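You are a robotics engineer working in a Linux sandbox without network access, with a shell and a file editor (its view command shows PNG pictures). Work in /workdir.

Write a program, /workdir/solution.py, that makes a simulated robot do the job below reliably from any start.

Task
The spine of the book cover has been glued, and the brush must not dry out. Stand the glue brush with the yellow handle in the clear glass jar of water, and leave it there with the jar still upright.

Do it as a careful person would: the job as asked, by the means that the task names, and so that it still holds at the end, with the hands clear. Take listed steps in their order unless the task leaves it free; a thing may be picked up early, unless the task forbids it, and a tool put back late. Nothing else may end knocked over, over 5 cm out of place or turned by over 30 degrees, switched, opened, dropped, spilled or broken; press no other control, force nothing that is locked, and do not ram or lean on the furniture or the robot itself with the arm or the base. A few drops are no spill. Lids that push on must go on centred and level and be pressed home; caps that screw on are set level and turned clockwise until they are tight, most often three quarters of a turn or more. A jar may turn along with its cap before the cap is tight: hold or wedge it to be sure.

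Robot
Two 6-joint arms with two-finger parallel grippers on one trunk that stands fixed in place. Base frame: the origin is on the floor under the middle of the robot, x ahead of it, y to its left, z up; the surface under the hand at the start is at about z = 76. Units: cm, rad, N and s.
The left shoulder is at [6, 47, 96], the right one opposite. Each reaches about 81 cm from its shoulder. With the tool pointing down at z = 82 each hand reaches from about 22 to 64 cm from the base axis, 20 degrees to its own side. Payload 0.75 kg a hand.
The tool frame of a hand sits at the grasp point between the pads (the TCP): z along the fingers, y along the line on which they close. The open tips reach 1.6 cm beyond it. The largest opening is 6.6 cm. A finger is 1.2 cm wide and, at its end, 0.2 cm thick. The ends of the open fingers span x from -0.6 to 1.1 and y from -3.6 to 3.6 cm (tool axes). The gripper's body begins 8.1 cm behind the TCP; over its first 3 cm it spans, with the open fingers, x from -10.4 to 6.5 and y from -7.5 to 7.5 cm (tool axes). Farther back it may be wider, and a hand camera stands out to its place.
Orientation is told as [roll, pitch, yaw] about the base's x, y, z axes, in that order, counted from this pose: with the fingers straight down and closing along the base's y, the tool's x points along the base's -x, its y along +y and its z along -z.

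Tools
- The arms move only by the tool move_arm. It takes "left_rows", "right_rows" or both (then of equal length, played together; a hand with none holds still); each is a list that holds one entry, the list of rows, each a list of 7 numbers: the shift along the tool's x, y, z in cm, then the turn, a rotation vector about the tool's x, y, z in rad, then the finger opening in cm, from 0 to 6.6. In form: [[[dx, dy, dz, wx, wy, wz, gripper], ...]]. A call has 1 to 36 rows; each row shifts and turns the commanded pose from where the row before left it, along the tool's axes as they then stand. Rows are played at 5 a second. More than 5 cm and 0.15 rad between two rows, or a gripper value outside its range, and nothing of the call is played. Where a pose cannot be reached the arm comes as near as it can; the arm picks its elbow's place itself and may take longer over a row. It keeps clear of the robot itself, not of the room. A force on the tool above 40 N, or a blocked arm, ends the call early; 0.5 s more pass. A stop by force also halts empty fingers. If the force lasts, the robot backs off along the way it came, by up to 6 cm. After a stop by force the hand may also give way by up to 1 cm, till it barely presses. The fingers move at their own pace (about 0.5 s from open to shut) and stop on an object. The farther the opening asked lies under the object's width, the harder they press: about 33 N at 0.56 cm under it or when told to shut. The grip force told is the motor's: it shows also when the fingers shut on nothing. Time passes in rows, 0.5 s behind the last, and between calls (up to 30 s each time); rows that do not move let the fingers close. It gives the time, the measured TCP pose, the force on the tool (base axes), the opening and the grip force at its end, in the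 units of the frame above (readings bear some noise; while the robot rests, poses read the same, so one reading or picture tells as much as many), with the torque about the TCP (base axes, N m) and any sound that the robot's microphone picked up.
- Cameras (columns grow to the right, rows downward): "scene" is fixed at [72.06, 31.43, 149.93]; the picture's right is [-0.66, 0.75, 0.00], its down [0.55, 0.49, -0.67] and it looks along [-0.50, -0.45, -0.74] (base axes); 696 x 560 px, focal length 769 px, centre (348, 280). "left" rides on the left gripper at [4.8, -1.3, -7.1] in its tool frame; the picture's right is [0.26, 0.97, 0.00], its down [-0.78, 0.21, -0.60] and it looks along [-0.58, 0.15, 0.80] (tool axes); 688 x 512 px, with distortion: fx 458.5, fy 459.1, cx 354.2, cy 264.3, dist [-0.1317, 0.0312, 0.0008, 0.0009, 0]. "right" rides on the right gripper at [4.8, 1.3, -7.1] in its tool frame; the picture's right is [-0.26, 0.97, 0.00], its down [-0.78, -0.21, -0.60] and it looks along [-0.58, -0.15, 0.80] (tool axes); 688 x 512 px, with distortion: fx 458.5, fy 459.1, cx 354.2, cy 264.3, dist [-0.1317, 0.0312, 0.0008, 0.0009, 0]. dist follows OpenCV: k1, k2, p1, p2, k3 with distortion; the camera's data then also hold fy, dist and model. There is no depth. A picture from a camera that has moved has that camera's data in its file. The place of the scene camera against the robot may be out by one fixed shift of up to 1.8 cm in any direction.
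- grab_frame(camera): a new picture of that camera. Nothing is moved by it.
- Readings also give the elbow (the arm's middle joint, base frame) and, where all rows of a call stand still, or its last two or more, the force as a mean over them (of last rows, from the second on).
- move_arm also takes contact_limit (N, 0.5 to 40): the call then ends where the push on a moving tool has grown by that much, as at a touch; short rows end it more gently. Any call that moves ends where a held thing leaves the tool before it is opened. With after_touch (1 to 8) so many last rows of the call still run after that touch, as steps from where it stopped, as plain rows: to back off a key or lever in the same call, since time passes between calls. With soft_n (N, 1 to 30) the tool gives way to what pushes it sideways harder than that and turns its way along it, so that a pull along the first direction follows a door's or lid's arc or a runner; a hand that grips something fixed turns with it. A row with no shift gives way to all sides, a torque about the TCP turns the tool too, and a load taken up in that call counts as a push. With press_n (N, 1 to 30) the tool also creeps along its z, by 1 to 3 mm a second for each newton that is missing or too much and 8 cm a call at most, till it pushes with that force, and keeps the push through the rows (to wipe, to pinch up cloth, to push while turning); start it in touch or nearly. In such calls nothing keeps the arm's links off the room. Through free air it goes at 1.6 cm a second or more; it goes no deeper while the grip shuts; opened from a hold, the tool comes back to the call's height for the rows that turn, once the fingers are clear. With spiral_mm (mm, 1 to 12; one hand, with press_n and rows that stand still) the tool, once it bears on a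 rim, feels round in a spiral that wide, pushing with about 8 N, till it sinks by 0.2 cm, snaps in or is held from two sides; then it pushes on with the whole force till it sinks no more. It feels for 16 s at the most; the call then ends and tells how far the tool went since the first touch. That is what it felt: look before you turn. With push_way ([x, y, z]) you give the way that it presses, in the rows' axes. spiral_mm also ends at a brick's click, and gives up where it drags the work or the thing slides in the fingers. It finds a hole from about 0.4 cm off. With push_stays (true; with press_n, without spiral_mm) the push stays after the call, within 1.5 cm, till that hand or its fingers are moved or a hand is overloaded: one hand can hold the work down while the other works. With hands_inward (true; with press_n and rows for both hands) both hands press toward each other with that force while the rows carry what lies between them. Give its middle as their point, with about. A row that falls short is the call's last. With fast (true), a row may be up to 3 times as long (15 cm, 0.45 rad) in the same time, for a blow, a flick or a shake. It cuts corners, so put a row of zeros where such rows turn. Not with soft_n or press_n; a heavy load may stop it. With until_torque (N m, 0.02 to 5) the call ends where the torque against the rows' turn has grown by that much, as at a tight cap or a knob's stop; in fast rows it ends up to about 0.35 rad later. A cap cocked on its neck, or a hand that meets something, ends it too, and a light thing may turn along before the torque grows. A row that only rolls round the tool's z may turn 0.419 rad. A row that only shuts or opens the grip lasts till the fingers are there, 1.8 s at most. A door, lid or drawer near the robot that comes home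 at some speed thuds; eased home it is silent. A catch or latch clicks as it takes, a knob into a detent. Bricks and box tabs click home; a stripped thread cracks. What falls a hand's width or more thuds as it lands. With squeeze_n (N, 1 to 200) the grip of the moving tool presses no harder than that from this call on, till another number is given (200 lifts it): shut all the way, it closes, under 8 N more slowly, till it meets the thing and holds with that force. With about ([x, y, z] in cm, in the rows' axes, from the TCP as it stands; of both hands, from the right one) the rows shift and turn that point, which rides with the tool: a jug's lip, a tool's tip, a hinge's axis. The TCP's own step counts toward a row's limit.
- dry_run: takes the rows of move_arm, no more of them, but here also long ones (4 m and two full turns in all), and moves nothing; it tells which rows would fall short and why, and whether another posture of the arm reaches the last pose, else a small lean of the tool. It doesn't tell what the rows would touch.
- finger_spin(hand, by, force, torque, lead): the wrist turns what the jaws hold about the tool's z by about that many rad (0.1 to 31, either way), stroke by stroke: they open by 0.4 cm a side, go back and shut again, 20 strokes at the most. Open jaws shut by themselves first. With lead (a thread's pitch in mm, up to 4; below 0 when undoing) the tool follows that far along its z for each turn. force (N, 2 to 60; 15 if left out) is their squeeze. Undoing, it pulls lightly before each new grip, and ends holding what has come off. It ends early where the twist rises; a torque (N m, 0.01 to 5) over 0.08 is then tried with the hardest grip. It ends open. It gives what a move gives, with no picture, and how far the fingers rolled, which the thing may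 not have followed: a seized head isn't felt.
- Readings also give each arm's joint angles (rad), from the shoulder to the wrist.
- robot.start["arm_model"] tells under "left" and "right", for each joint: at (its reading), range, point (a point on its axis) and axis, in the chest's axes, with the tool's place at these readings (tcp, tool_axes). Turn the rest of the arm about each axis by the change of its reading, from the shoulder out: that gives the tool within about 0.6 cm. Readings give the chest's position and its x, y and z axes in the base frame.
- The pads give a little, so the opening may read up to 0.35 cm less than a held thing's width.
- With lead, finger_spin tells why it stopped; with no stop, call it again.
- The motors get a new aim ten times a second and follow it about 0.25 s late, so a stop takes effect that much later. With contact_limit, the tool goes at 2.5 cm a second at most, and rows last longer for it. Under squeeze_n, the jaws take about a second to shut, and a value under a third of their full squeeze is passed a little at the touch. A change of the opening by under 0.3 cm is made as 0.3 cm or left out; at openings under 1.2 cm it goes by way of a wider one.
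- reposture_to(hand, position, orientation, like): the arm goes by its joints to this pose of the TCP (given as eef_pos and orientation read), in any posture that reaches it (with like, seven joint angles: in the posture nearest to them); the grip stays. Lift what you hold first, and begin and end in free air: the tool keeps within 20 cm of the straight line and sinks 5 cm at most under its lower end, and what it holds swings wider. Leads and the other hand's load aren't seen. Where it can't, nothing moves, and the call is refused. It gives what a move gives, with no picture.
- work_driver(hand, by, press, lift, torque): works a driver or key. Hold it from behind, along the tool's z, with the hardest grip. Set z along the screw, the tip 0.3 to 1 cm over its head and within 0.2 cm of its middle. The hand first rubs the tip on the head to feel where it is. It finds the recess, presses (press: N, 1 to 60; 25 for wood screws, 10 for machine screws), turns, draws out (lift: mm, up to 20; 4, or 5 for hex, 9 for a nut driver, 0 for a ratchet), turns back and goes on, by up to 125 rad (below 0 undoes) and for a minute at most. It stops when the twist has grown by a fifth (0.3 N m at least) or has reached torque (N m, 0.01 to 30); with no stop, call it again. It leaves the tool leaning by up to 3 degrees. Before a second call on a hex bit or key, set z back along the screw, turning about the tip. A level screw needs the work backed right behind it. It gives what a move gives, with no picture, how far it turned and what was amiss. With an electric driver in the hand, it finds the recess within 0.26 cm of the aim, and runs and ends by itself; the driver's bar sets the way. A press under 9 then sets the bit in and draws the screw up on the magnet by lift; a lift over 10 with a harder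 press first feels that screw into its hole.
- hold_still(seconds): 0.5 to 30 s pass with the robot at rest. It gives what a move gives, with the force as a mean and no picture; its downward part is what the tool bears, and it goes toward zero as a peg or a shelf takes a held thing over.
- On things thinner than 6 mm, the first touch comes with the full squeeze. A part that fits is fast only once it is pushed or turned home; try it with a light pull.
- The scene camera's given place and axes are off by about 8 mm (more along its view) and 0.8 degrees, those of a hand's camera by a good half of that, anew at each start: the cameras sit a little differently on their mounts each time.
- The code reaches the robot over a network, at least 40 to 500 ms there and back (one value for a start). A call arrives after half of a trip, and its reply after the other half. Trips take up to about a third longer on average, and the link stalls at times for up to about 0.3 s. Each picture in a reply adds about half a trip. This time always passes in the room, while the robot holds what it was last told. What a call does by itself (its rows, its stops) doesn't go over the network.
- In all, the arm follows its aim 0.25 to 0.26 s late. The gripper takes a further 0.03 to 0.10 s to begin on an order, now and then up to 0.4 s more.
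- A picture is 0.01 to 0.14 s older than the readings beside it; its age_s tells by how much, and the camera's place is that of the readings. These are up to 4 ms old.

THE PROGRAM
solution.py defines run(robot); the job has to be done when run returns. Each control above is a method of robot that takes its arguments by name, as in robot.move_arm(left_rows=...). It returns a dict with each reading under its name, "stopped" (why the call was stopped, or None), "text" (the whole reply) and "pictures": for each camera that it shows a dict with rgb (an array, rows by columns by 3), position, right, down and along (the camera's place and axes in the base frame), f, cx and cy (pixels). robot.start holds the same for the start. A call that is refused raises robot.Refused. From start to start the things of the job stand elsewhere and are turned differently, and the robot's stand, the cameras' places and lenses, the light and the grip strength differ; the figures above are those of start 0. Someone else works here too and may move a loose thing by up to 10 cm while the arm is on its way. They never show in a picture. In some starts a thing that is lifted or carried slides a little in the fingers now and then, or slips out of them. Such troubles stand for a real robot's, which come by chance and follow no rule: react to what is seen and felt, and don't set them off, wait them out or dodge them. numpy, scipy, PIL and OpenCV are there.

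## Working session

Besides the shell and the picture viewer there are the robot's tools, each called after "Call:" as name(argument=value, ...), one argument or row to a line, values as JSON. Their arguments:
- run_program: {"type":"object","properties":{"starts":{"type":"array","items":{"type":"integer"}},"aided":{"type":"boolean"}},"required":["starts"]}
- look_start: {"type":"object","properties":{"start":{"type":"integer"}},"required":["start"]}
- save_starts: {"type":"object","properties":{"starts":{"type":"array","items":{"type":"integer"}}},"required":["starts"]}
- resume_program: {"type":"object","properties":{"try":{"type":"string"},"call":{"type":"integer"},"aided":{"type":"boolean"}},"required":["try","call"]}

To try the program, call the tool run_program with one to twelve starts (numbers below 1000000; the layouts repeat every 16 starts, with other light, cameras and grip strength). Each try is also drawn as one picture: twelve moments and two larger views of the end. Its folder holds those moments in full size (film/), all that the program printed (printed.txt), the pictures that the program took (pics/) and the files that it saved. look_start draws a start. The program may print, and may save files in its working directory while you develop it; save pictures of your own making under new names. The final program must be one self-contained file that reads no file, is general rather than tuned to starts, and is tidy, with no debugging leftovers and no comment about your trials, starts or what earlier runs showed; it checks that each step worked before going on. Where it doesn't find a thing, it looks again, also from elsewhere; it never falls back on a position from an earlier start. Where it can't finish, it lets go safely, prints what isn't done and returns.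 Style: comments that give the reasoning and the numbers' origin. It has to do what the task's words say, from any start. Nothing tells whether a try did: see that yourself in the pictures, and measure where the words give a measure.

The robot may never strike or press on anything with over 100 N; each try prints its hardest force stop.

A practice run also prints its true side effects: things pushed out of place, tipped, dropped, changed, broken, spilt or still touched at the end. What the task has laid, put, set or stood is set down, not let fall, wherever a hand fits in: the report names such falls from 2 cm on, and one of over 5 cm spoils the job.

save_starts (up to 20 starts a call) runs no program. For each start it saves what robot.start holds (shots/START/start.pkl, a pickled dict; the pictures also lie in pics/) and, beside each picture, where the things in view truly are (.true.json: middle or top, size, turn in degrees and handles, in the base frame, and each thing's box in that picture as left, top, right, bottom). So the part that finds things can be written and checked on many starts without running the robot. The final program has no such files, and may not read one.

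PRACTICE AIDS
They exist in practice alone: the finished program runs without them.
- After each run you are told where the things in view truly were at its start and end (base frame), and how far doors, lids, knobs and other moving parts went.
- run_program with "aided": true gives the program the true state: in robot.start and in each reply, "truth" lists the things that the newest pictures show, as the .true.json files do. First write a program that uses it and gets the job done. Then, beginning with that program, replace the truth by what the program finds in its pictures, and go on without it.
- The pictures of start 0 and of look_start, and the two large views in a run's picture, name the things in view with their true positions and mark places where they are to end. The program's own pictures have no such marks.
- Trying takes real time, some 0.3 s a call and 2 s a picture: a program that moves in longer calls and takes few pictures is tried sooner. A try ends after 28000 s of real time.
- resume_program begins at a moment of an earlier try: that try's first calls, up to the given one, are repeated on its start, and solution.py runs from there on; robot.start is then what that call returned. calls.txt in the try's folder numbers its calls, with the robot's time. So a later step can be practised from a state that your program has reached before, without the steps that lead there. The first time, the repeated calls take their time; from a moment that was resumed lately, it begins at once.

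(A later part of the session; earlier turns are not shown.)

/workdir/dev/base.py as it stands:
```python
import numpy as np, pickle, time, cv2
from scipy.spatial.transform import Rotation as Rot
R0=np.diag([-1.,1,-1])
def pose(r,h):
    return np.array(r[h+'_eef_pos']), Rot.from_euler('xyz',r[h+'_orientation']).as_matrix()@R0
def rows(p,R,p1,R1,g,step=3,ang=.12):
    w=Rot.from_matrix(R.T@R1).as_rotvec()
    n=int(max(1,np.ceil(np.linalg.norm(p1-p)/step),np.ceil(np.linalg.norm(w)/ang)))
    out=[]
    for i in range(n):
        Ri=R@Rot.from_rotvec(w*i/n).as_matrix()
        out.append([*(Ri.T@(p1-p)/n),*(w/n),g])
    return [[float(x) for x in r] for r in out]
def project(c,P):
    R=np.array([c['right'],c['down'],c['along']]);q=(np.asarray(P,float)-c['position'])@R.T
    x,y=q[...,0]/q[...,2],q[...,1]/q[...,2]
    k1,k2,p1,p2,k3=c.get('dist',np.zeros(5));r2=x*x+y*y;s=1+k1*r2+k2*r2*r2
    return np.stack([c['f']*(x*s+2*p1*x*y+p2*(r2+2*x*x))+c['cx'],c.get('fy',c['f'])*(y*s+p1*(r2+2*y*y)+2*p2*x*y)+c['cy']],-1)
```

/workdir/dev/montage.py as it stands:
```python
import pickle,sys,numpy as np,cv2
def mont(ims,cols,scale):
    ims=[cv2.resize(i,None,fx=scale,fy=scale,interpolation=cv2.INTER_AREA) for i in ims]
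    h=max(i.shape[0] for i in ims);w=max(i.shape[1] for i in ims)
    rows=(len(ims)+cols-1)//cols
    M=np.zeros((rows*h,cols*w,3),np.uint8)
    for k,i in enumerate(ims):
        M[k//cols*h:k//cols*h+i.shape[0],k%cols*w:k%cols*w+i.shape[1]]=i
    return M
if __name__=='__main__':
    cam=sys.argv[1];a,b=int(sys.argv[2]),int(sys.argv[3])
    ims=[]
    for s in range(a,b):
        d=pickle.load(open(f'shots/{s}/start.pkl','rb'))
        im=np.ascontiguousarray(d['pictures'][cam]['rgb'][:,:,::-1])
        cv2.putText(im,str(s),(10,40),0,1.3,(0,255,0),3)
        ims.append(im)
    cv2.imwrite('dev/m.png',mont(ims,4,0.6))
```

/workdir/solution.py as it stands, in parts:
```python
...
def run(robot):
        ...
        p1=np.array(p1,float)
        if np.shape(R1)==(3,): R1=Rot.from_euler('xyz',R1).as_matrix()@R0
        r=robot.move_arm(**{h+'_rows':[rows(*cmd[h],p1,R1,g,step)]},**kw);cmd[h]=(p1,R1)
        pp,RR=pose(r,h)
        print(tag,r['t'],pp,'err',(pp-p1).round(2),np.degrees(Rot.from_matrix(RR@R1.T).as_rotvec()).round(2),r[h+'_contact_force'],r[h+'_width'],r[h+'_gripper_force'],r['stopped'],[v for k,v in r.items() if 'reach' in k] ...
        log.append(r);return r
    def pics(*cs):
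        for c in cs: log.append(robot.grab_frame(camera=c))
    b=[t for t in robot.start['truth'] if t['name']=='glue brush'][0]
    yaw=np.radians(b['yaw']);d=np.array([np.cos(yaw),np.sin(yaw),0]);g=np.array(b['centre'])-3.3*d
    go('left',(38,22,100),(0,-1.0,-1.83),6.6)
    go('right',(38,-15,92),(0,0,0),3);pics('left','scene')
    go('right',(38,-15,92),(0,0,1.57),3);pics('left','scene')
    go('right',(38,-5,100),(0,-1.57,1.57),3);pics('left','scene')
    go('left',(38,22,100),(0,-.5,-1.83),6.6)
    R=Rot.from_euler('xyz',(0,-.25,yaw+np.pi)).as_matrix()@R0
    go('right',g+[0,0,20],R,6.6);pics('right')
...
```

Call:
save_starts(
  starts=[40,41,42,43,44,45,46,47,48,49,50,51,52,53,54,55,56,57,58,59],
)

```text
shots/40: start.pkl, pics/000_scene.true.json, pics/000_right.true.json, pics/000_left.true.json
shots/41: start.pkl, pics/000_scene.true.json, pics/000_right.true.json, pics/000_left.true.json
shots/42: start.pkl, pics/000_scene.true.json, pics/000_right.true.json, pics/000_left.true.json
shots/43: start.pkl, pics/000_scene.true.json, pics/000_right.true.json, pics/000_left.true.json
shots/44: start.pkl, pics/000_scene.true.json, pics/000_right.true.json, pics/000_left.true.json
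shots/45: start.pkl, pics/000_scene.true.json, pics/000_right.true.json, pics/000_left.true.json
shots/46: start.pkl, pics/000_scene.true.json, pics/000_right.true.json, pics/000_left.true.json
shots/47: start.pkl, pics/000_scene.true.json, pics/000_right.true.json, pics/000_left.true.json
shots/48: start.pkl, pics/000_scene.true.json, pics/000_right.true.json, pics/000_left.true.json
shots/49: start.pkl, pics/000_scene.true.json, pics/000_right.true.json, pics/000_left.true.json
shots/50: start.pkl, pics/000_scene.true.json, pics/000_right.true.json, pics/000_left.true.json
shots/51: start.pkl, pics/000_scene.true.json, pics/000_right.true.json, pics/000_left.true.json
shots/52: start.pkl, pics/000_scene.true.json, pics/000_right.true.json, pics/000_left.true.json
shots/53: start.pkl, pics/000_scene.true.json, pics/000_right.true.json, pics/000_left.true.json
shots/54: start.pkl, pics/000_scene.true.json, pics/000_right.true.json, pics/000_left.true.json
shots/55: start.pkl, pics/000_scene.true.json, pics/000_right.true.json, pics/000_left.true.json
shots/56: start.pkl, pics/000_scene.true.json, pics/000_right.true.json, pics/000_left.true.json
shots/57: start.pkl, pics/000_scene.true.json, pics/000_right.true.json, pics/000_left.true.json
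shots/58: start.pkl, pics/000_scene.true.json, pics/000_right.true.json, pics/000_left.true.json
shots/59: start.pkl, pics/000_scene.true.json, pics/000_right.true.json, pics/000_left.true.json
```

Call:
save_starts(
  starts=[60,61,62,63,64,65,66,67,68,69,70,71,72,73,74,75,76,77,78,79],
)

```text
shots/60: start.pkl, pics/000_scene.true.json, pics/000_right.true.json, pics/000_left.true.json
shots/61: start.pkl, pics/000_scene.true.json, pics/000_right.true.json, pics/000_left.true.json
shots/62: start.pkl, pics/000_scene.true.json, pics/000_right.true.json, pics/000_left.true.json
shots/63: start.pkl, pics/000_scene.true.json, pics/000_right.true.json, pics/000_left.true.json
shots/64: start.pkl, pics/000_scene.true.json, pics/000_right.true.json, pics/000_left.true.json
shots/65: start.pkl, pics/000_scene.true.json, pics/000_right.true.json, pics/000_left.true.json
shots/66: start.pkl, pics/000_scene.true.json, pics/000_right.true.json, pics/000_left.true.json
shots/67: start.pkl, pics/000_scene.true.json, pics/000_right.true.json, pics/000_left.true.json
shots/68: start.pkl, pics/000_scene.true.json, pics/000_right.true.json, pics/000_left.true.json
shots/69: start.pkl, pics/000_scene.true.json, pics/000_right.true.json, pics/000_left.true.json
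shots/70: start.pkl, pics/000_scene.true.json, pics/000_right.true.json, pics/000_left.true.json
shots/71: start.pkl, pics/000_scene.true.json, pics/000_right.true.json, pics/000_left.true.json
shots/72: start.pkl, pics/000_scene.true.json, pics/000_right.true.json, pics/000_left.true.json
shots/73: start.pkl, pics/000_scene.true.json, pics/000_right.true.json, pics/000_left.true.json
shots/74: start.pkl, pics/000_scene.true.json, pics/000_right.true.json, pics/000_left.true.json
shots/75: start.pkl, pics/000_scene.true.json, pics/000_right.true.json, pics/000_left.true.json
shots/76: start.pkl, pics/000_scene.true.json, pics/000_right.true.json, pics/000_left.true.json
shots/77: start.pkl, pics/000_scene.true.json, pics/000_right.true.json, pics/000_left.true.json
shots/78: start.pkl, pics/000_scene.true.json, pics/000_right.true.json, pics/000_left.true.json
shots/79: start.pkl, pics/000_scene.true.json, pics/000_right.true.json, pics/000_left.true.json
```

```bash
cd /workdir; cat > dev/data.py <<'E'
import pickle,json,numpy as np
def load(s):
    d=pickle.load(open(f'/workdir/shots/{s}/start.pkl','rb'));T={}
    for c in ['scene','left','right']:
        T[c]={x['name']:x for x in json.load(open(f'/workdir/shots/{s}/pics/000_{c}.true.json'))['things']}
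    return d,T
E
cat > dev/strips.py <<'E'
from base import *
from data import load
from montage import mont
ims=[]
for s in range(80):
    d,T=load(s);c=d['pictures']['scene'];b=T['scene']['glue brush']
    y=np.radians(b['yaw']);u=np.array([np.cos(y),np.sin(y),0]);n=np.array([-u[1],u[0],0])
    ends=project(c,np.array(b['centre'])+np.array([[-9.3],[9.3]])*u);l,t,r,bt=b['box']
    off=np.array([(l+r)/2,(t+bt)/2])-ends.mean(0)
    a,v=np.meshgrid(np.arange(-11,11,1/14),np.arange(-2,2,1/14))
    q=(project(c,np.array(b['centre'])+a[...,None]*u+v[...,None]*n)+off-.5).astype(np.float32)
    im=cv2.remap(np.ascontiguousarray(c['rgb'][:,:,::-1]),q[...,0],q[...,1],cv2.INTER_LINEAR)
    cv2.putText(im,str(s),(0,12),0,.45,(0,255,0),1);ims.append(im)
cv2.imwrite('dev/m.png',mont(ims,5,1))
E
python3 dev/strips.py
```

```text
(no output)
```

View /workdir/dev/m.png

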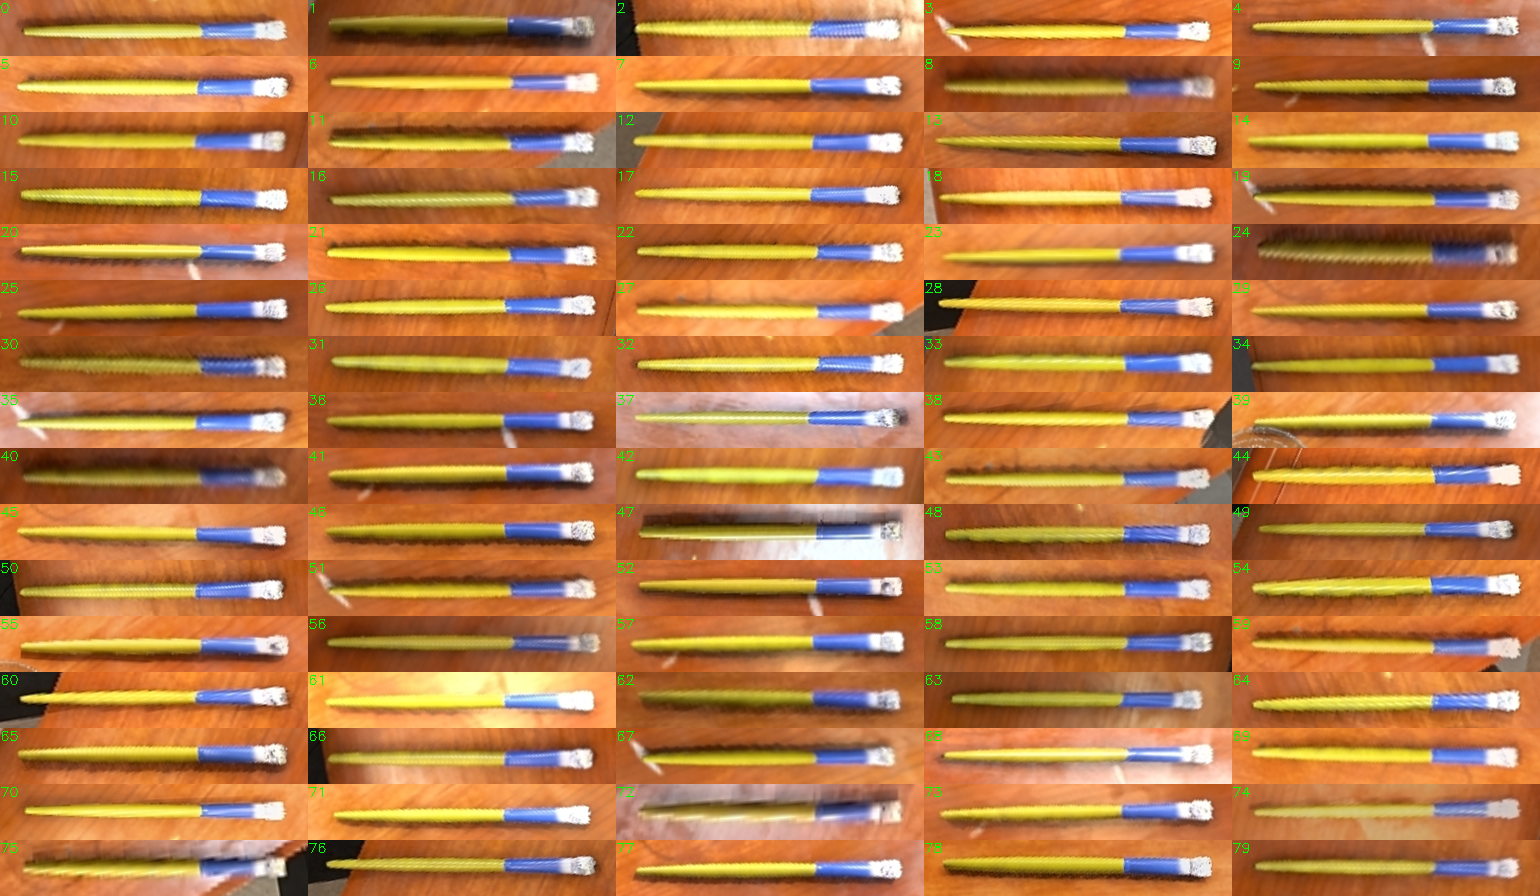

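```bash
cd /workdir; cat > dev/vis0.py <<'E'
import numpy as np, cv2
from scipy.optimize import minimize
from scipy.ndimage import map_coordinates
from scipy.spatial.transform import Rotation
TABLE_Z=76.0
UP=np.array([0,0,1.])
JAR=dict(foot_r=3.6,foot_z=0.2,side_r=3.6,water_r=3.3,water_z=5.5,rim_r=3.5,rim_z=9.5)
def unit(v): return v/np.linalg.norm(v,axis=-1,keepdims=True)
class View:
    def __init__(s,name,pic):
        s.name=name;s.place=np.array(pic['position'],float)
        s.axes=np.array([pic['right'],pic['down'],pic['along']],float)
        s.f=float(pic['f']);rgb=np.ascontiguousarray(pic['rgb']);h,w=rgb.shape[:2]
        pad=40 if 'dist' in pic else 0
        s.centre=np.array([pic['cx'],pic['cy']])-.5+pad
        if pad:
            K=np.array([[s.f,0,pic['cx']-.5],[0,pic['fy'],pic['cy']-.5],[0,0,1]])
            K2=np.array([[s.f,0,s.centre[0]],[0,s.f,s.centre[1]],[0,0,1]])
            m=cv2.initUndistortRectifyMap(K,np.array(pic['dist'],float),None,K2,(w+2*pad,h+2*pad),cv2.CV_32FC1)
            rgb=cv2.remap(rgb,*m,cv2.INTER_LINEAR)
        s.rgb=rgb
    def project(s,P):
        q=(P-s.place)@s.axes.T
        return s.centre+s.f*q[...,:2]/np.maximum(q[...,2:],1e-3)
    def ray(s,px):
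        q=(px-s.centre)/s.f
        return unit(q@s.axes[:2]+s.axes[2])
    def on_level(s,px,z):
        r=s.ray(px)
        return s.place+r*(z-s.place[2])/np.minimum(r[...,2:],-1e-3)
def outline(J):
    parts=[]
    def arc(a0,a1,n,r,z,part):
        for a in np.radians(np.linspace(a0,a1,n)):
            parts.append((r*np.cos(a),r*np.sin(a),z,np.cos(a),np.sin(a),0,-np.sin(a),np.cos(a),0,part))
    arc(-70,70,20,J['foot_r'],J['foot_z'],0)
    arc(115,245,20,J['water_r'],J['water_z'],1)
    arc(70,290,30,J['rim_r'],J['rim_z'],2)
    for sg in(-1,1):
        for z in np.linspace(1,4.5,6):
            a=np.radians(82*sg);r=J['side_r']
            parts.append((r*np.cos(a),r*np.sin(a),z,np.cos(a),np.sin(a),0,0,0,1,3))
    p=np.array(parts);return p[:,:3],p[:,3:6],p[:,6:9],p[:,9].astype(int)
def paleness(v,sig):
    im=cv2.GaussianBlur(v.rgb.astype(np.float32),(0,0),sig)
    return (im.min(2)+4)/(im.max(2)+4)
def evidence(v,pale,feet,O,reach,axis=UP):
    pts,outw,tang,part=O
    e2=unit(np.cross(axis,v.place-feet));e1=np.cross(e2,axis)
    F=np.stack([e1,e2,np.broadcast_to(axis,e1.shape)],1)
    P=feet[:,None]+pts@F
    px=v.project(P);t=v.project(P+.05*tang@F)-px;o=v.project(P+.05*outw@F)-px
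    n=unit(t[...,::-1]*[1,-1]+1e-9);n*=np.sign((n*o).sum(-1,keepdims=True))*reach
    def at(q): return map_coordinates(pale,[q[...,1],q[...,0]],order=1,mode='nearest')
    a,m,b=at(px-n),at(px),at(px+n)
    return np.where(part==2,2*(m-np.maximum(a,b)),a-b)
E
cat > dev/jarcal.py <<'E'
from vis0 import *
from data import load
from montage import mont
res=[];ims=[]
for s in range(0,80,2):
    d,T=load(s);v=View('scene',d['pictures']['scene']);j=T['scene']['water jar']
    l,t,r,b=j['box']
    if b>=555 or t<2 or l<2 or r>693: continue
    foot=np.array([*j['centre'][:2],76.])
    a=np.linspace(0,6.28,60);ring=np.c_[3.65*np.cos(a),3.65*np.sin(a),0*a]
    q=v.project(np.r_[foot+ring,foot+ring+[0,0,9.5]]);off=np.array([(l+r)/2,(t+b)/2])-.5-(q.min(0)+q.max(0))/2
    v.centre=v.centre+off;c0=v.centre.copy()
    keys=['foot_r','side_r','water_r','water_z','rim_r']
    x=np.array([0,0]+[JAR[k] for k in keys])
    for sig,reach in((1.5,3.5),(0.8,2.5)):
        pale=paleness(v,sig)
        def f(x):
            v.centre=c0+x[:2]*10;J=dict(JAR);J.update(zip(keys,x[2:]))
            return -np.tanh(evidence(v,pale,foot[None],outline(J),reach)/.4).mean()
        if sig>1:
            zs=np.arange(4,7.5,.1);x[5]=zs[np.argmin([f(np.r_[x[:5],z,x[6]]) for z in zs])]
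        o=minimize(f,x,method='Nelder-Mead',options=dict(initial_simplex=np.r_[[x],x+.15*np.eye(7)],xatol=.005,fatol=1e-4));x=o.x
    f(x);J=dict(JAR);J.update(zip(keys,x[2:]));O=outline(J);e=evidence(v,pale,foot[None],O,reach)[0]
    print(s,x.round(2),[np.median(e[O[3]==k]).round(2) for k in range(4)]) if s<30 else None;res.append(x)
print(np.median(res,0).round(2),np.std(res,0).round(2))
E
python3 dev/jarcal.py | sed 's/np.float32//g'
```

```text
0 [-0.1   0.28  3.49  3.63  3.24  7.04  3.73] [(0.54), (0.52), (0.36), (0.47)]
2 [-0.17  0.25  3.42  3.78  2.95  7.03  3.75] [(0.47), (0.51), (0.27), (0.24)]
4 [0.03 0.19 3.53 3.66 3.38 6.94 3.75] [(0.45), (0.43), (0.4), (0.44)]
6 [-0.14  0.19  3.45  3.76  3.2   7.08  3.74] [(0.47), (0.46), (0.24), (0.4)]
8 [0.01 0.15 3.56 3.84 2.99 7.3  3.77] [(0.5), (0.46), (0.21), (0.45)]
10 [0.14 0.22 3.58 3.71 3.33 6.93 3.77] [(0.52), (0.46), (0.29), (0.43)]
12 [-0.12  0.27  3.43  3.76  3.05  6.96  3.76] [(0.46), (0.48), (0.34), (0.39)]
14 [-0.15  0.17  3.58  3.79  3.37  6.73  3.82] [(0.58), (0.53), (0.34), (0.49)]
16 [0.72 0.27 3.26 3.65 2.56 7.77 2.99] [(0.02), (0.18), (-0.01), (0.08)]
18 [-0.    0.15  3.67  3.72  3.33  6.99  3.79] [(0.44), (0.43), (0.35), (0.47)]
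20 [-0.01  0.24  3.45  3.61  3.46  6.45  3.73] [(0.46), (0.43), (0.29), (0.42)]
22 [-0.15  0.13  3.54  3.78  2.92  7.08  3.74] [(0.5), (0.55), (0.3), (0.37)]
24 [0.13 0.19 3.48 3.8  3.03 6.81 3.66] [(0.33), (0.4), (0.22), (0.16)]
26 [0.   0.26 3.48 3.75 3.28 6.94 3.75] [(0.58), (0.59), (0.33), (0.48)]
28 [-0.12  0.17  3.65  3.75  3.48  6.59  3.86] [(0.5), (0.45), (0.28), (0.41)]
[-0.12  0.21  3.47  3.75  3.19  6.94  3.75] [0.16 0.05 0.09 0.06 0.59 0.41 0.13]
```

```bash
cd /workdir; cat >> dev/vis0.py <<'E'
JAR=dict(foot_r=3.55,foot_z=0.2,side_r=3.7,water_r=3.35,water_z=6.7,rim_r=3.7,rim_z=9.4)
def score(e,part,soft=.25):
    t=np.tanh(e/soft);m=np.stack([t[:,part==k].mean(1) for k in range(4)],1)
    return .5*m.mean(1)+.5*m.min(1)
def search(v,O,n=4):
    h,w=v.rgb.shape[:2];pale=paleness(v,1.5)
    px=np.mgrid[0:w:3,0:h:3].reshape(2,-1).T
    found=[]
    for dz in([0] if v.name=='scene' else[-2,0,2]):
        feet=v.on_level(px,TABLE_Z+dz+JAR['water_z'])-JAR['water_z']*UP
        feet=feet[(feet[:,0]>18)&(feet[:,0]<70)&(abs(feet[:,1])<70)]
        O1=tuple(a[O[3]<2][::5] for a in O)
        feet=feet[np.tanh(evidence(v,pale,feet,O1,4)/.25).mean(1)>.35]
        if not len(feet): continue
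        sc=score(evidence(v,pale,feet,O,4),O[3])
        found.append(np.c_[feet,sc])
    if not found: return []
    found=np.concatenate(found);out=[]
    while len(found) and len(out)<n:
        b=found[found[:,3].argmax()];out.append(b)
        found=found[np.linalg.norm(v.project(found[:,:3])-v.project(b[:3]),axis=1)>12]
    return out
def refine(v,O,foot,pales):
    los=unit(foot+6*UP-v.place);e1=unit(np.cross(los,UP));e2=np.cross(los,e1)
    tilt=.015 if v.name=='scene' else .05
    def pose(x):
        ax=unit(UP+tilt*np.array([x[3],x[4],0]))
        return foot+6*UP+.3*x[0]*e1+.3*x[1]*e2+1.5*x[2]*los-6*ax,ax
    x=np.zeros(5)
    for pale,reach in pales:
        def f(x):
            ft,ax=pose(x)
            return -np.tanh(evidence(v,pale,ft[None],O,reach,ax)/.4).mean()+.005*(x[3:]**2).sum()
        x=minimize(f,x,method='Nelder-Mead',options=dict(initial_simplex=np.r_[[x],x+.6*np.eye(5)],xatol=.03,fatol=1e-3)).x
    ft,ax=pose(x)
    return ft,ax,score(evidence(v,pale,ft[None],O,reach,ax),O[3])[0]
def draw(v,O,ft,ax,size=260):
    e2=unit(np.cross(ax,v.place-ft));F=np.stack([np.cross(e2,ax),e2,ax]);q=v.project(ft+O[0]@F)
    c=(q.min(0)+q.max(0))/2;k=size/2/(np.ptp(q,axis=0).max()*.65)
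    im=cv2.warpAffine(v.rgb[:,:,::-1].copy(),np.array([[k,0,size/2-k*c[0]],[0,k,size/2-k*c[1]]]),(size,size),flags=cv2.INTER_CUBIC)
    for p in (q-c)*k+size/2: cv2.circle(im,tuple(np.round(p).astype(int)),1,(0,255,0),-1)
    return im
E
cat > dev/jartest.py <<'E'
from vis0 import *
from data import load
from montage import mont
import time,pickle
O=outline(JAR);ims=[];R=[]
t0=time.time()
for s in range(0,32):
    d,T=load(s);line=f'{s:2d}'
    for cam in('scene','left'):
        v=View(cam,d['pictures'][cam]);j=T[cam]['water jar'];true=np.array([*j['centre'][:2],76])
        pales=[(paleness(v,1.5),4),(paleness(v,.8),3)]
        fits=sorted([refine(v,O,c[:3],pales) for c in search(v,O)],key=lambda f:-f[2])
        good=[f for f in fits if np.linalg.norm(f[0]-true)<6];bad=[f for f in fits if np.linalg.norm(f[0]-true)>=6]
        line+=f' | {cam} '+(f'{good[0][2]:.2f} {(good[0][0]-true).round(1)}' if good else '--')+(f' false {bad[0][2]:.2f}' if bad else '')
        if good:
            R.append((s,cam,good[0]))
            if s<12: ims.append(draw(v,O,*good[0][:2]))
    print(line)
print(time.time()-t0);pickle.dump(R,open('dev/fits.pkl','wb'))
cv2.imwrite('dev/m.png',mont(ims,6,1))
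E
python3 dev/jartest.py
```

```text
 0 | scene 0.80 [-1.   0.3  0.6] false 0.13 | left 0.90 [ 0.  -0.4  1.1] false 0.24
 1 | scene 0.26 [1.2 0.7 1.1] false 0.15 | left 0.70 [ 2.2  2.3 -0.8] false 0.23
 2 | scene 0.74 [ 0.2 -0.5  1.1] false 0.30 | left 0.73 [2.1 1.9 0.2] false 0.22
 3 | scene 0.82 [-0.5 -0.4  0.9] false 0.22 | left 0.86 [-1.8 -0.   1.5] false 0.27
 4 | scene 0.92 [ 1.6 -0.6  0.9] false 0.11 | left 0.67 [-0.5 -0.   0.1] false 0.24
 5 | scene 0.92 [1.  0.1 1.3] false 0.10 | left 0.88 [ 1.3 -2.2  0.7] false 0.25
 6 | scene 0.83 [ 0.3 -0.4  1.1] false 0.24 | left 0.80 [-0.6  2.1 -0.8] false 0.23
 7 | scene 0.67 [0.2 0.  1.8] false 0.22 | left 0.79 [-0.8 -0.8  0.2] false 0.26
 8 | scene 0.81 [ 0.4 -0.5  2.6] false 0.20 | left -- false 0.09
 9 | scene 0.86 [-1.6  0.7 -0.5] false 0.24 | left 0.50 [-1.3 -1.2 -0.1] false 0.24
10 | scene 0.83 [0.9 0.6 1.3] false 0.26 | left 0.86 [-1.5 -0.8  0.1] false 0.22
11 | scene 0.77 [-1.4 -0.7  1.7] false 0.27 | left 0.89 [-0.8  0.1  0. ] false 0.23
12 | scene 0.88 [ 1.8 -0.1  0.5] false 0.31 | left 0.68 [ 0.8 -0.2 -0. ] false 0.23
13 | scene 0.81 [ 2.2 -1.9  1.7] false 0.27 | left 0.75 [0.4 0.9 1.3] false 0.16
14 | scene 0.88 [ 1.3 -0.9  2. ] false 0.23 | left -0.05 [-1.4  0.2  0.6] false 0.21
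15 | scene 0.82 [ 0.5 -0.6  2. ] false 0.28 | left 0.56 [ 0.4  1.9 -0.4] false 0.18
16 | scene -- false 0.10 | left 0.82 [ 0.  -0.3 -0.4] false 0.23
17 | scene 0.91 [-0.6  0.2  0.8] false 0.20 | left 0.68 [2.6 2.3 0.9] false 0.24
18 | scene 0.87 [ 0.3 -1.   2.3] false 0.13 | left 0.81 [ 3.1  1.9 -0.8] false 0.22
19 | scene 0.71 [ 0.1 -0.1  2.7] false 0.21 | left 0.87 [-1.3  0.2  0.8] false 0.25
20 | scene 0.79 [-0.7  0.3  0.7] false 0.14 | left 0.80 [0.3 0.4 0.4] false 0.23
21 | scene 0.82 [ 0.3 -1.3  2.1] false 0.27 | left 0.87 [ 1.4 -1.8  1.6] false 0.27
22 | scene 0.77 [-0.9 -1.5  1.1] false 0.26 | left 0.74 [-0.5  1.7  0.4] false 0.22
23 | scene 0.77 [-0.8 -1.5 -0.6] false 0.26 | left 0.70 [-0.9 -0.6  0.4] false 0.25
24 | scene 0.53 [-1.8  0.9  1.1] false 0.23 | left -- false 0.14
25 | scene 0.81 [ 0.  -0.9 -0.1] false 0.19 | left 0.48 [-1.2 -1.5  0.4] false 0.24
26 | scene 0.91 [ 0.1 -0.4  1.1] false 0.28 | left 0.82 [-1.9 -1.1  1.1] false 0.24
27 | scene 0.82 [ 0.5 -0.9 -0.5] false 0.21 | left 0.94 [-0.5 -0.5  0.4] false 0.21
28 | scene 0.81 [ 1.7 -0.4  2. ] false 0.15 | left 0.86 [ 2.1  0.1 -0. ] false 0.24
29 | scene 0.69 [-0.1 -1.2  1.1] false 0.31 | left 0.94 [1.6 1.2 0. ] false 0.22
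30 | scene 0.89 [-1.7  0.8  1.3] false 0.24 | left 0.14 [ 0.8 -1.1  0.7] false 0.16
31 | scene 0.78 [-0.8  0.2  1.6] false 0.22 | left 0.28 [ 1.8  1.5 -0.4] false 0.18
27.566495418548584
```

View /workdir/dev/m.png

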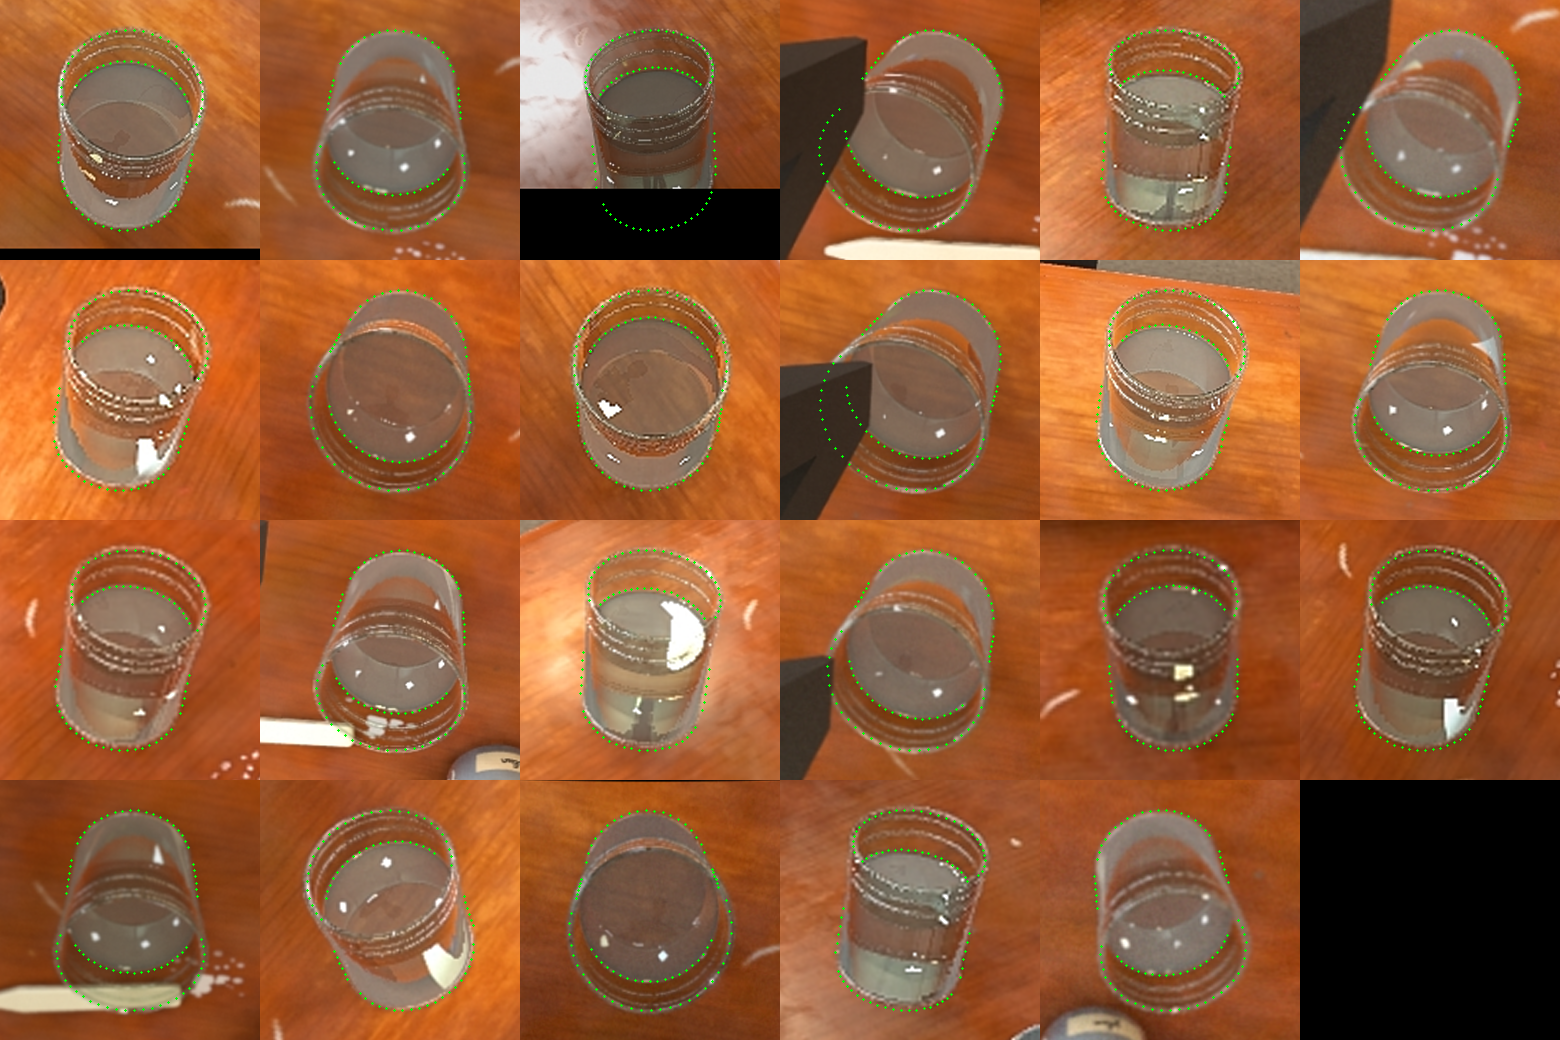

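```bash
cd /workdir; cat > dev/plat.py <<'E'
from vis0 import *
from data import load
from montage import mont
ims=[]
for s in(0,2,5,8,10,12,14,15):
    d,T=load(s);v=View('scene',d['pictures']['scene'])
    y,x=np.meshgrid(np.arange(-65,65,.2),np.arange(0,35,.2))
    q=v.project(np.stack([x,y,0*x+83.3],-1)).astype(np.float32)
    im=cv2.remap((255*(v.rgb[:,:,::-1]/255)**.6).astype(np.uint8),q[...,0],q[...,1],1)
    for k in(10,15,20,25): cv2.line(im,(0,k*5),(650,k*5),(0,255,0) if k!=20 else(0,0,255),1)
    ims.append(im)
cv2.imwrite('dev/m.png',mont(ims,2,1))
E
python3 dev/plat.py
```

```text
(no output)
```

View /workdir/dev/m.png

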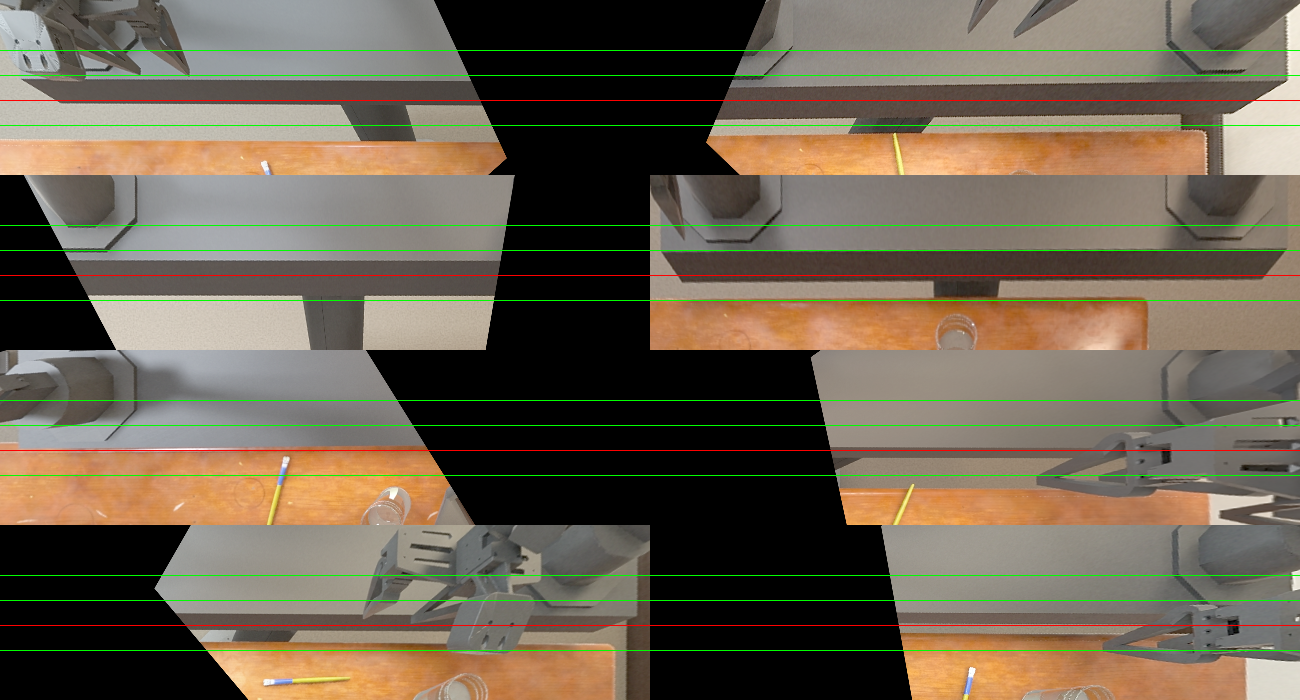

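```bash
cd /workdir; python3 - <<'E'
import sys;sys.path.insert(0,'dev')
from data import *
A=[];b=[]
for s,x in{0:16,2:17,5:17.2,8:15,10:19.3,12:19.3,14:17.8,15:17.7}.items():
    c=load(s)[0]['pictures']['scene']['position'];k=(c[0]-x)/(c[2]-83.3);A.append([1,-k]);b.append(x)
r=np.linalg.lstsq(np.array(A),np.array(b),rcond=None)[0];print(r[0],83.3+r[1],(np.array(A)@r-b).round(1))
P=np.array([load(s)[0]['pictures']['scene']['position'] for s in range(80)]);print(P.min(0),P.max(0))
from base import *
for s in range(3):
  d=load(s)[0]
  for h in('left','right'):
    p,R=pose(d,h);c=d['pictures'][h];print((R.T@(c['position']-p)).round(2),(R.T@c['along']).round(3),c['f'],c['cx'],c['dist'],d['arm_model'][h]['point'][0])
print({tuple(load(s)[0]['chest position'])[2] for s in range(80)})
E
```

```text
18.842733418599146 85.52972184763001 [ 1.  -0.6 -1.   1.5  0.2 -1.2 -0.2  0.4]
[-56.3  -73.07 130.38] [115.75  65.05 184.59]
[ 4.8  -1.26 -7.13] [-0.577  0.152  0.803] 458.5 354.2 [-0.1317  0.0312  0.0008  0.0009  0.    ] [6.0, 47.0, -4.8]
[ 5.02  1.26 -6.98] [-0.577 -0.153  0.802] 458.5 354.2 [-0.1317  0.0312  0.0008  0.0009  0.    ] [6.0, -47.0, -4.81]
[ 4.78 -1.25 -7.14] [-0.578  0.153  0.802] 458.5 354.2 [-0.1317  0.0312  0.0008  0.0009  0.    ] [6.0, 47.0, -4.8]
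[ 4.75  1.49 -6.99] [-0.576 -0.153  0.803] 458.5 354.2 [-0.1317  0.0312  0.0008  0.0009  0.    ] [6.0, -47.0, -4.81]
[ 4.8  -1.27 -7.1 ] [-0.575  0.153  0.804] 458.5 354.2 [-0.1317  0.0312  0.0008  0.0009  0.    ] [6.0, 47.0, -4.8]
[ 4.75  1.14 -7.04] [-0.576 -0.151  0.803] 458.5 354.2 [-0.1317  0.0312  0.0008  0.0009  0.    ] [6.0, -47.0, -4.81]
{96.0, 96.01, 96.02, 96.03, 95.99, 95.98}
```

```bash
cd /workdir; cat > dev/plan0.py <<'E'
import numpy as np
from data import load
from base import pose
UP=np.array([0,0,1.]);TABLE_Z=76
def level(a): return np.array([np.cos(a),np.sin(a),0])
def axes(head,pitch,side):
    # z leans by pitch from straight down toward head; side=+1: tool x points to head (when pitch 0)
    u=level(head);z=np.sin(pitch)*u-np.cos(pitch)*UP;x=side*(np.cos(pitch)*u+np.sin(pitch)*UP)
    return np.c_[x,np.cross(z,x),z]
def ik(S,p,R):
    w=p-20*R[:,2]-S;r=np.hypot(*w[:2]);D=np.linalg.norm(w);L1,L2=30.6,30
    if D>60.5: return None
    q1=np.arctan2(w[1],w[0]);a=np.arctan2(r,w[2])-np.arccos((L1**2+D*D-L2**2)/(2*L1*D));b=np.arccos((D*D-L1**2-L2**2)/(2*L1*L2))
    f=np.sin(a+b)*level(q1)+np.cos(a+b)*UP;s=level(q1+np.pi/2);dn=np.cross(s,f);z=R[:,2]
    q5=np.arccos(z@f);q4=np.arctan2(z@s,z@dn);h=np.cross(f,z)/np.sin(q5)
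    q6=np.arctan2(np.cross(h,R[:,1])@z,h@R[:,1])
    return np.array([q1,a-.197,b+.197,q4,q5,q6]),D
def ease(S,p,R):
    o=ik(S,p,R)
    if o is None: return -1
    q,D=o
    return min((59.8-D)/4,(1.2-q[1])/.2,(2.95-abs(q[3]))/.4,(q[4]-.25)/.3,(2.12-q[4])/.2,(2.98-abs(q[5]))/.25)
B=np.array([(0,s*2.3,-1.5,1.2) for s in(-1,1)]+[(x,s*2.9,-5.3,1.5) for s in(-1,1) for x in(-1.8,1.8)]+[(x,y,-9.4,1.7) for x in(-1.2,1) for y in(-6.3,-3.3,3.3,6.3)]+[(0,0,-13,4),(0,0,-19,4),(-9.5,0,-12.7,3.3),(5.2,1,-8.4,1.5),(5.2,-1,-8.4,1.5)])
def clear(p,R,jar,floor):
    c=p+B[:,:3]@R.T;r=B[:,3]
    def out(a,b): return np.hypot(np.maximum(a,0),np.maximum(b,0))-r
    return min((c[6:,2]-r[6:]-TABLE_Z-floor).min(),out(np.linalg.norm(c[:,:2]-jar[:2],axis=1)-3.8,c[:,2]-85.5).min(),out(c[:,0]-19,c[:,2]-87).min())
GRIP=13
def inserts(S,jar,side,tilt,leans=(20,10,0,-15)):
    best=(-9,)
    for lean in leans:
        l=np.radians(lean)
        for az in np.radians(np.arange(-180,180,10)):
            u=level(az);R=axes(az,np.pi/2-tilt-l,-side);up=np.sin(l)*u+np.cos(l)*UP
            p=jar+.6*UP-4.5*np.tan(l)*u+GRIP*up-1.2*R[:,2]
            e=min(ease(S,p,R),ease(S,p+11.5*UP+4.5*np.tan(l)*u,R))
            if e<0: continue
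            e=min(e,clear(p,R,jar,4.5)/2,1)
            if e<0: continue
            best=max(best,(e-(20-lean)*.012,lean,round(np.degrees(az))))
    return best
def plans(b,head,jar):
    out=[]
    for h,S in(('L',np.array([6,47,96.])),('R',np.array([6,-47,96.]))):
        for side in(1,-1):
            best=(-9,)
            for t in(0,10,20,30,40):
                tilt=np.radians(t);R=axes(head,tilt,side);p=b-(GRIP-9.3)*level(head)-1.2*R[:,2]
                e=min(ease(S,p,R),ease(S,p+12*UP,R),clear(p,R,jar,1.2)/2.5,1)
                if e<0: continue
                i=inserts(S,jar,side,tilt)
                if i[0]>-9: best=max(best,(round(float(min(e,i[0])),2),t,*i[1:]))
            out.append((h+'AB'[side>0],best))
    return out
if __name__=='__main__':
  rng=np.random.default_rng(0)
  for s in range(16):
    d,T=load(s);b=T['scene']['glue brush'];j=np.array([*T['scene']['water jar']['centre'][:2],76])
    if s==0: print(ik(np.array([6,-47,96]),*pose(d,'right')),d['right_joint angles'])
    bad=[0,0]
    for k in range(24):
        m=level(k*np.pi/6+.1*k)*8
        bad[k%2]+=max(p[1][0] for p in plans(np.array(b['centre'])+m*(k%2==0),np.radians(b['yaw']),j+m*(k%2)))==-9
    print(s,[(a,p) for a,p in plans(np.array(b['centre']),np.radians(b['yaw']),j) if p[0]>-9],bad)
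E
python3 dev/plan0.py
```

```text
(array([ 8.94445721e-01,  2.30537115e-01,  1.33350532e+00, -1.42694092e-03,
        1.59051025e+00,  8.94388336e-01]), np.float64(51.07728287830248)) [0.895, 0.232, 0.0, 1.333, 0.0, 1.59, 0.894]
0 [('RB', (0.88, 0, 10, 30)), ('RA', (0.59, 10, 10, 80))] [0, 0]
1 [('LB', (0.0, 0, 20, 40)), ('LA', (0.42, 0, 20, 50)), ('RB', (0.0, 0, 20, 30)), ('RA', (0.42, 0, 20, 90))] [4, 0]
2 [('RB', (0.0, 0, 20, 100)), ('RA', (0.06, 0, 20, 110))] [4, 0]
3 [('RB', (0.88, 0, 10, 90)), ('RA', (0.59, 10, 10, 40))] [0, 0]
4 [('RB', (1.0, 0, 20, 90)), ('RA', (0.52, 10, 20, 90))] [6, 0]
5 [('RB', (0.88, 0, 10, 90)), ('RA', (0.67, 30, 0, 30))] [0, 0]
6 [('RB', (0.76, 10, 0, 80)), ('RA', (0.58, 40, -15, 30))] [0, 0]
7 [('LA', (0.42, 0, 20, 60))] [3, 2]
8 [('RB', (1.0, 30, 20, 130)), ('RA', (1.0, 10, 20, 140))] [0, 0]
9 [('LB', (0.24, 30, 20, 40)), ('LA', (0.68, 40, 20, 40))] [4, 2]
10 [('RB', (1.0, 10, 20, 100)), ('RA', (1.0, 10, 20, 100))] [0, 0]
11 [] [8, 12]
12 [('LA', (0.15, 10, 20, 30)), ('RB', (0.04, 0, 20, 100)), ('RA', (0.56, 10, 20, 90))] [4, 0]
13 [('LA', (0.98, 30, 20, 50)), ('RB', (1.0, 0, 20, 90)), ('RA', (0.86, 20, 10, 90))] [0, 0]
14 [('LB', (0.34, 0, 20, 60)), ('LA', (0.35, 0, 20, 70)), ('RB', (0.03, 0, 0, 60))] [4, 0]
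15 [('LB', (0.3, 0, 20, 60)), ('LA', (0.3, 0, 20, 60))] [3, 0]
```

```bash
cd /workdir; cat dev/base.py > solution.py; cat >> solution.py <<'E'
def run(robot):
    p0,Rs=pose(robot.start,'right')
    def dry(way):
        p,R=p0,Rs;out=[]
        for p1,e in way:
            R1=Rot.from_euler('xyz',e).as_matrix()@R0;p1=np.array(p1,float)
            out+=rows(p,R,p1,R1,3.6,99,9);p,R=p1,R1
        return robot.dry_run(right_rows=[out])['text']
    def bis(f,ok,bad):
        t=''
        for i in range(7):
            m=(ok+bad)/2;r=f(m)
            if 'every' in r: ok=m
            else: bad=m;t=r
        print(round(ok,2),t[:130])
    for x in(12,):
        bis(lambda z:dry([((x,-15,104),(0,0,0)),((x,-15,z),(0,0,0))]),96,80)
    for e,mid in(((0,0,0),(0,0,0)),((0,0,1.57),(0,0,1)),((0,0,3.14),(0,0,1.5)),((0,-.5,0),(0,0,0)),((0,.25,0),(0,0,0))):
        bis(lambda x:dry([((38,-15,95),mid),((38,-15,90),e),((38,-15,77.6),e),((x,-15,77.6),e)]),36,14)
    bis(lambda x:dry([((38,-15,77.6),(0,0,0)),((x,-15,77.6),(0,0,0))]),50,62)
E
```

```text
(no output)
```

Call:
run_program(
  starts=[2],
  aided=true,
)

```text
start 2: the program ran to its end; ended at 10 s after 49 calls; force stops 0; side effects: none; picture: runs/007_start2/film.png
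truly, at the start (base frame, cm): glue brush middle [29.6, -10.0, 76.4], turned 10.0 degrees; water jar middle [40.3, 6.3, 80.8], turned 122.0 degrees; eraser middle [53.0, -19.0, 76.6], turned -65.0 degrees; pencil middle [58.5, -17.5, 76.4], turned -96.0 degrees; bone folder middle [55.4, 0.2, 76.3], turned -78.0 degrees; grey board middle [54.5, -35.5, 76.1], turned -4.0 degrees; glue pot middle [55.5, 18.5, 78.3], turned -90.0 degrees
truly, at the end (base frame, cm): glue brush middle [29.6, -10.0, 76.4], turned 10.0 degrees; water jar middle [40.3, 6.3, 80.8], turned 122.0 degrees; eraser middle [53.0, -19.0, 76.6], turned -65.0 degrees; pencil middle [58.5, -17.5, 76.4], turned -96.0 degrees; bone folder middle [55.4, 0.2, 76.3], turned -78.0 degrees; grey board middle [54.5, -35.5, 76.1], turned -4.0 degrees; glue pot middle [55.5, 18.5, 78.3], turned -90.0 degrees
84.75 right hand would fall short: row 2 (row 2: the arm would meet the robot's body; short by 0.3 cm and 0.0 rad; no clear posture reac
20.19 right hand would fall short: row 4 (row 4: the arm would meet the robot's body; short by 0.4 cm and 0.0 rad; no clear posture reac
23.11 right hand would fall short: row 4 (row 4: the arm would meet the robot's body; short by 0.4 cm and 0.0 rad; no clear posture reac
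19.84 right hand would fall short: row 4 (row 4: the arm would meet the robot's body; short by 0.4 cm and 0.0 rad; no clear posture reac
27.06 right hand would fall short: row 4 (row 4: the arm would meet the robot's body; short by 0.3 cm and 0.0 rad; no clear posture reac
18.98 right hand would fall short: row 4 (row 4: the arm would meet the robot's body; short by 0.3 cm and 0.0 rad; no clear posture reac
57.22 right hand would fall short: row 2 (row 2: joint 2 at its end (1 is at the shoulder); short by 0.4 cm and 0.0 rad; no clear postur
```

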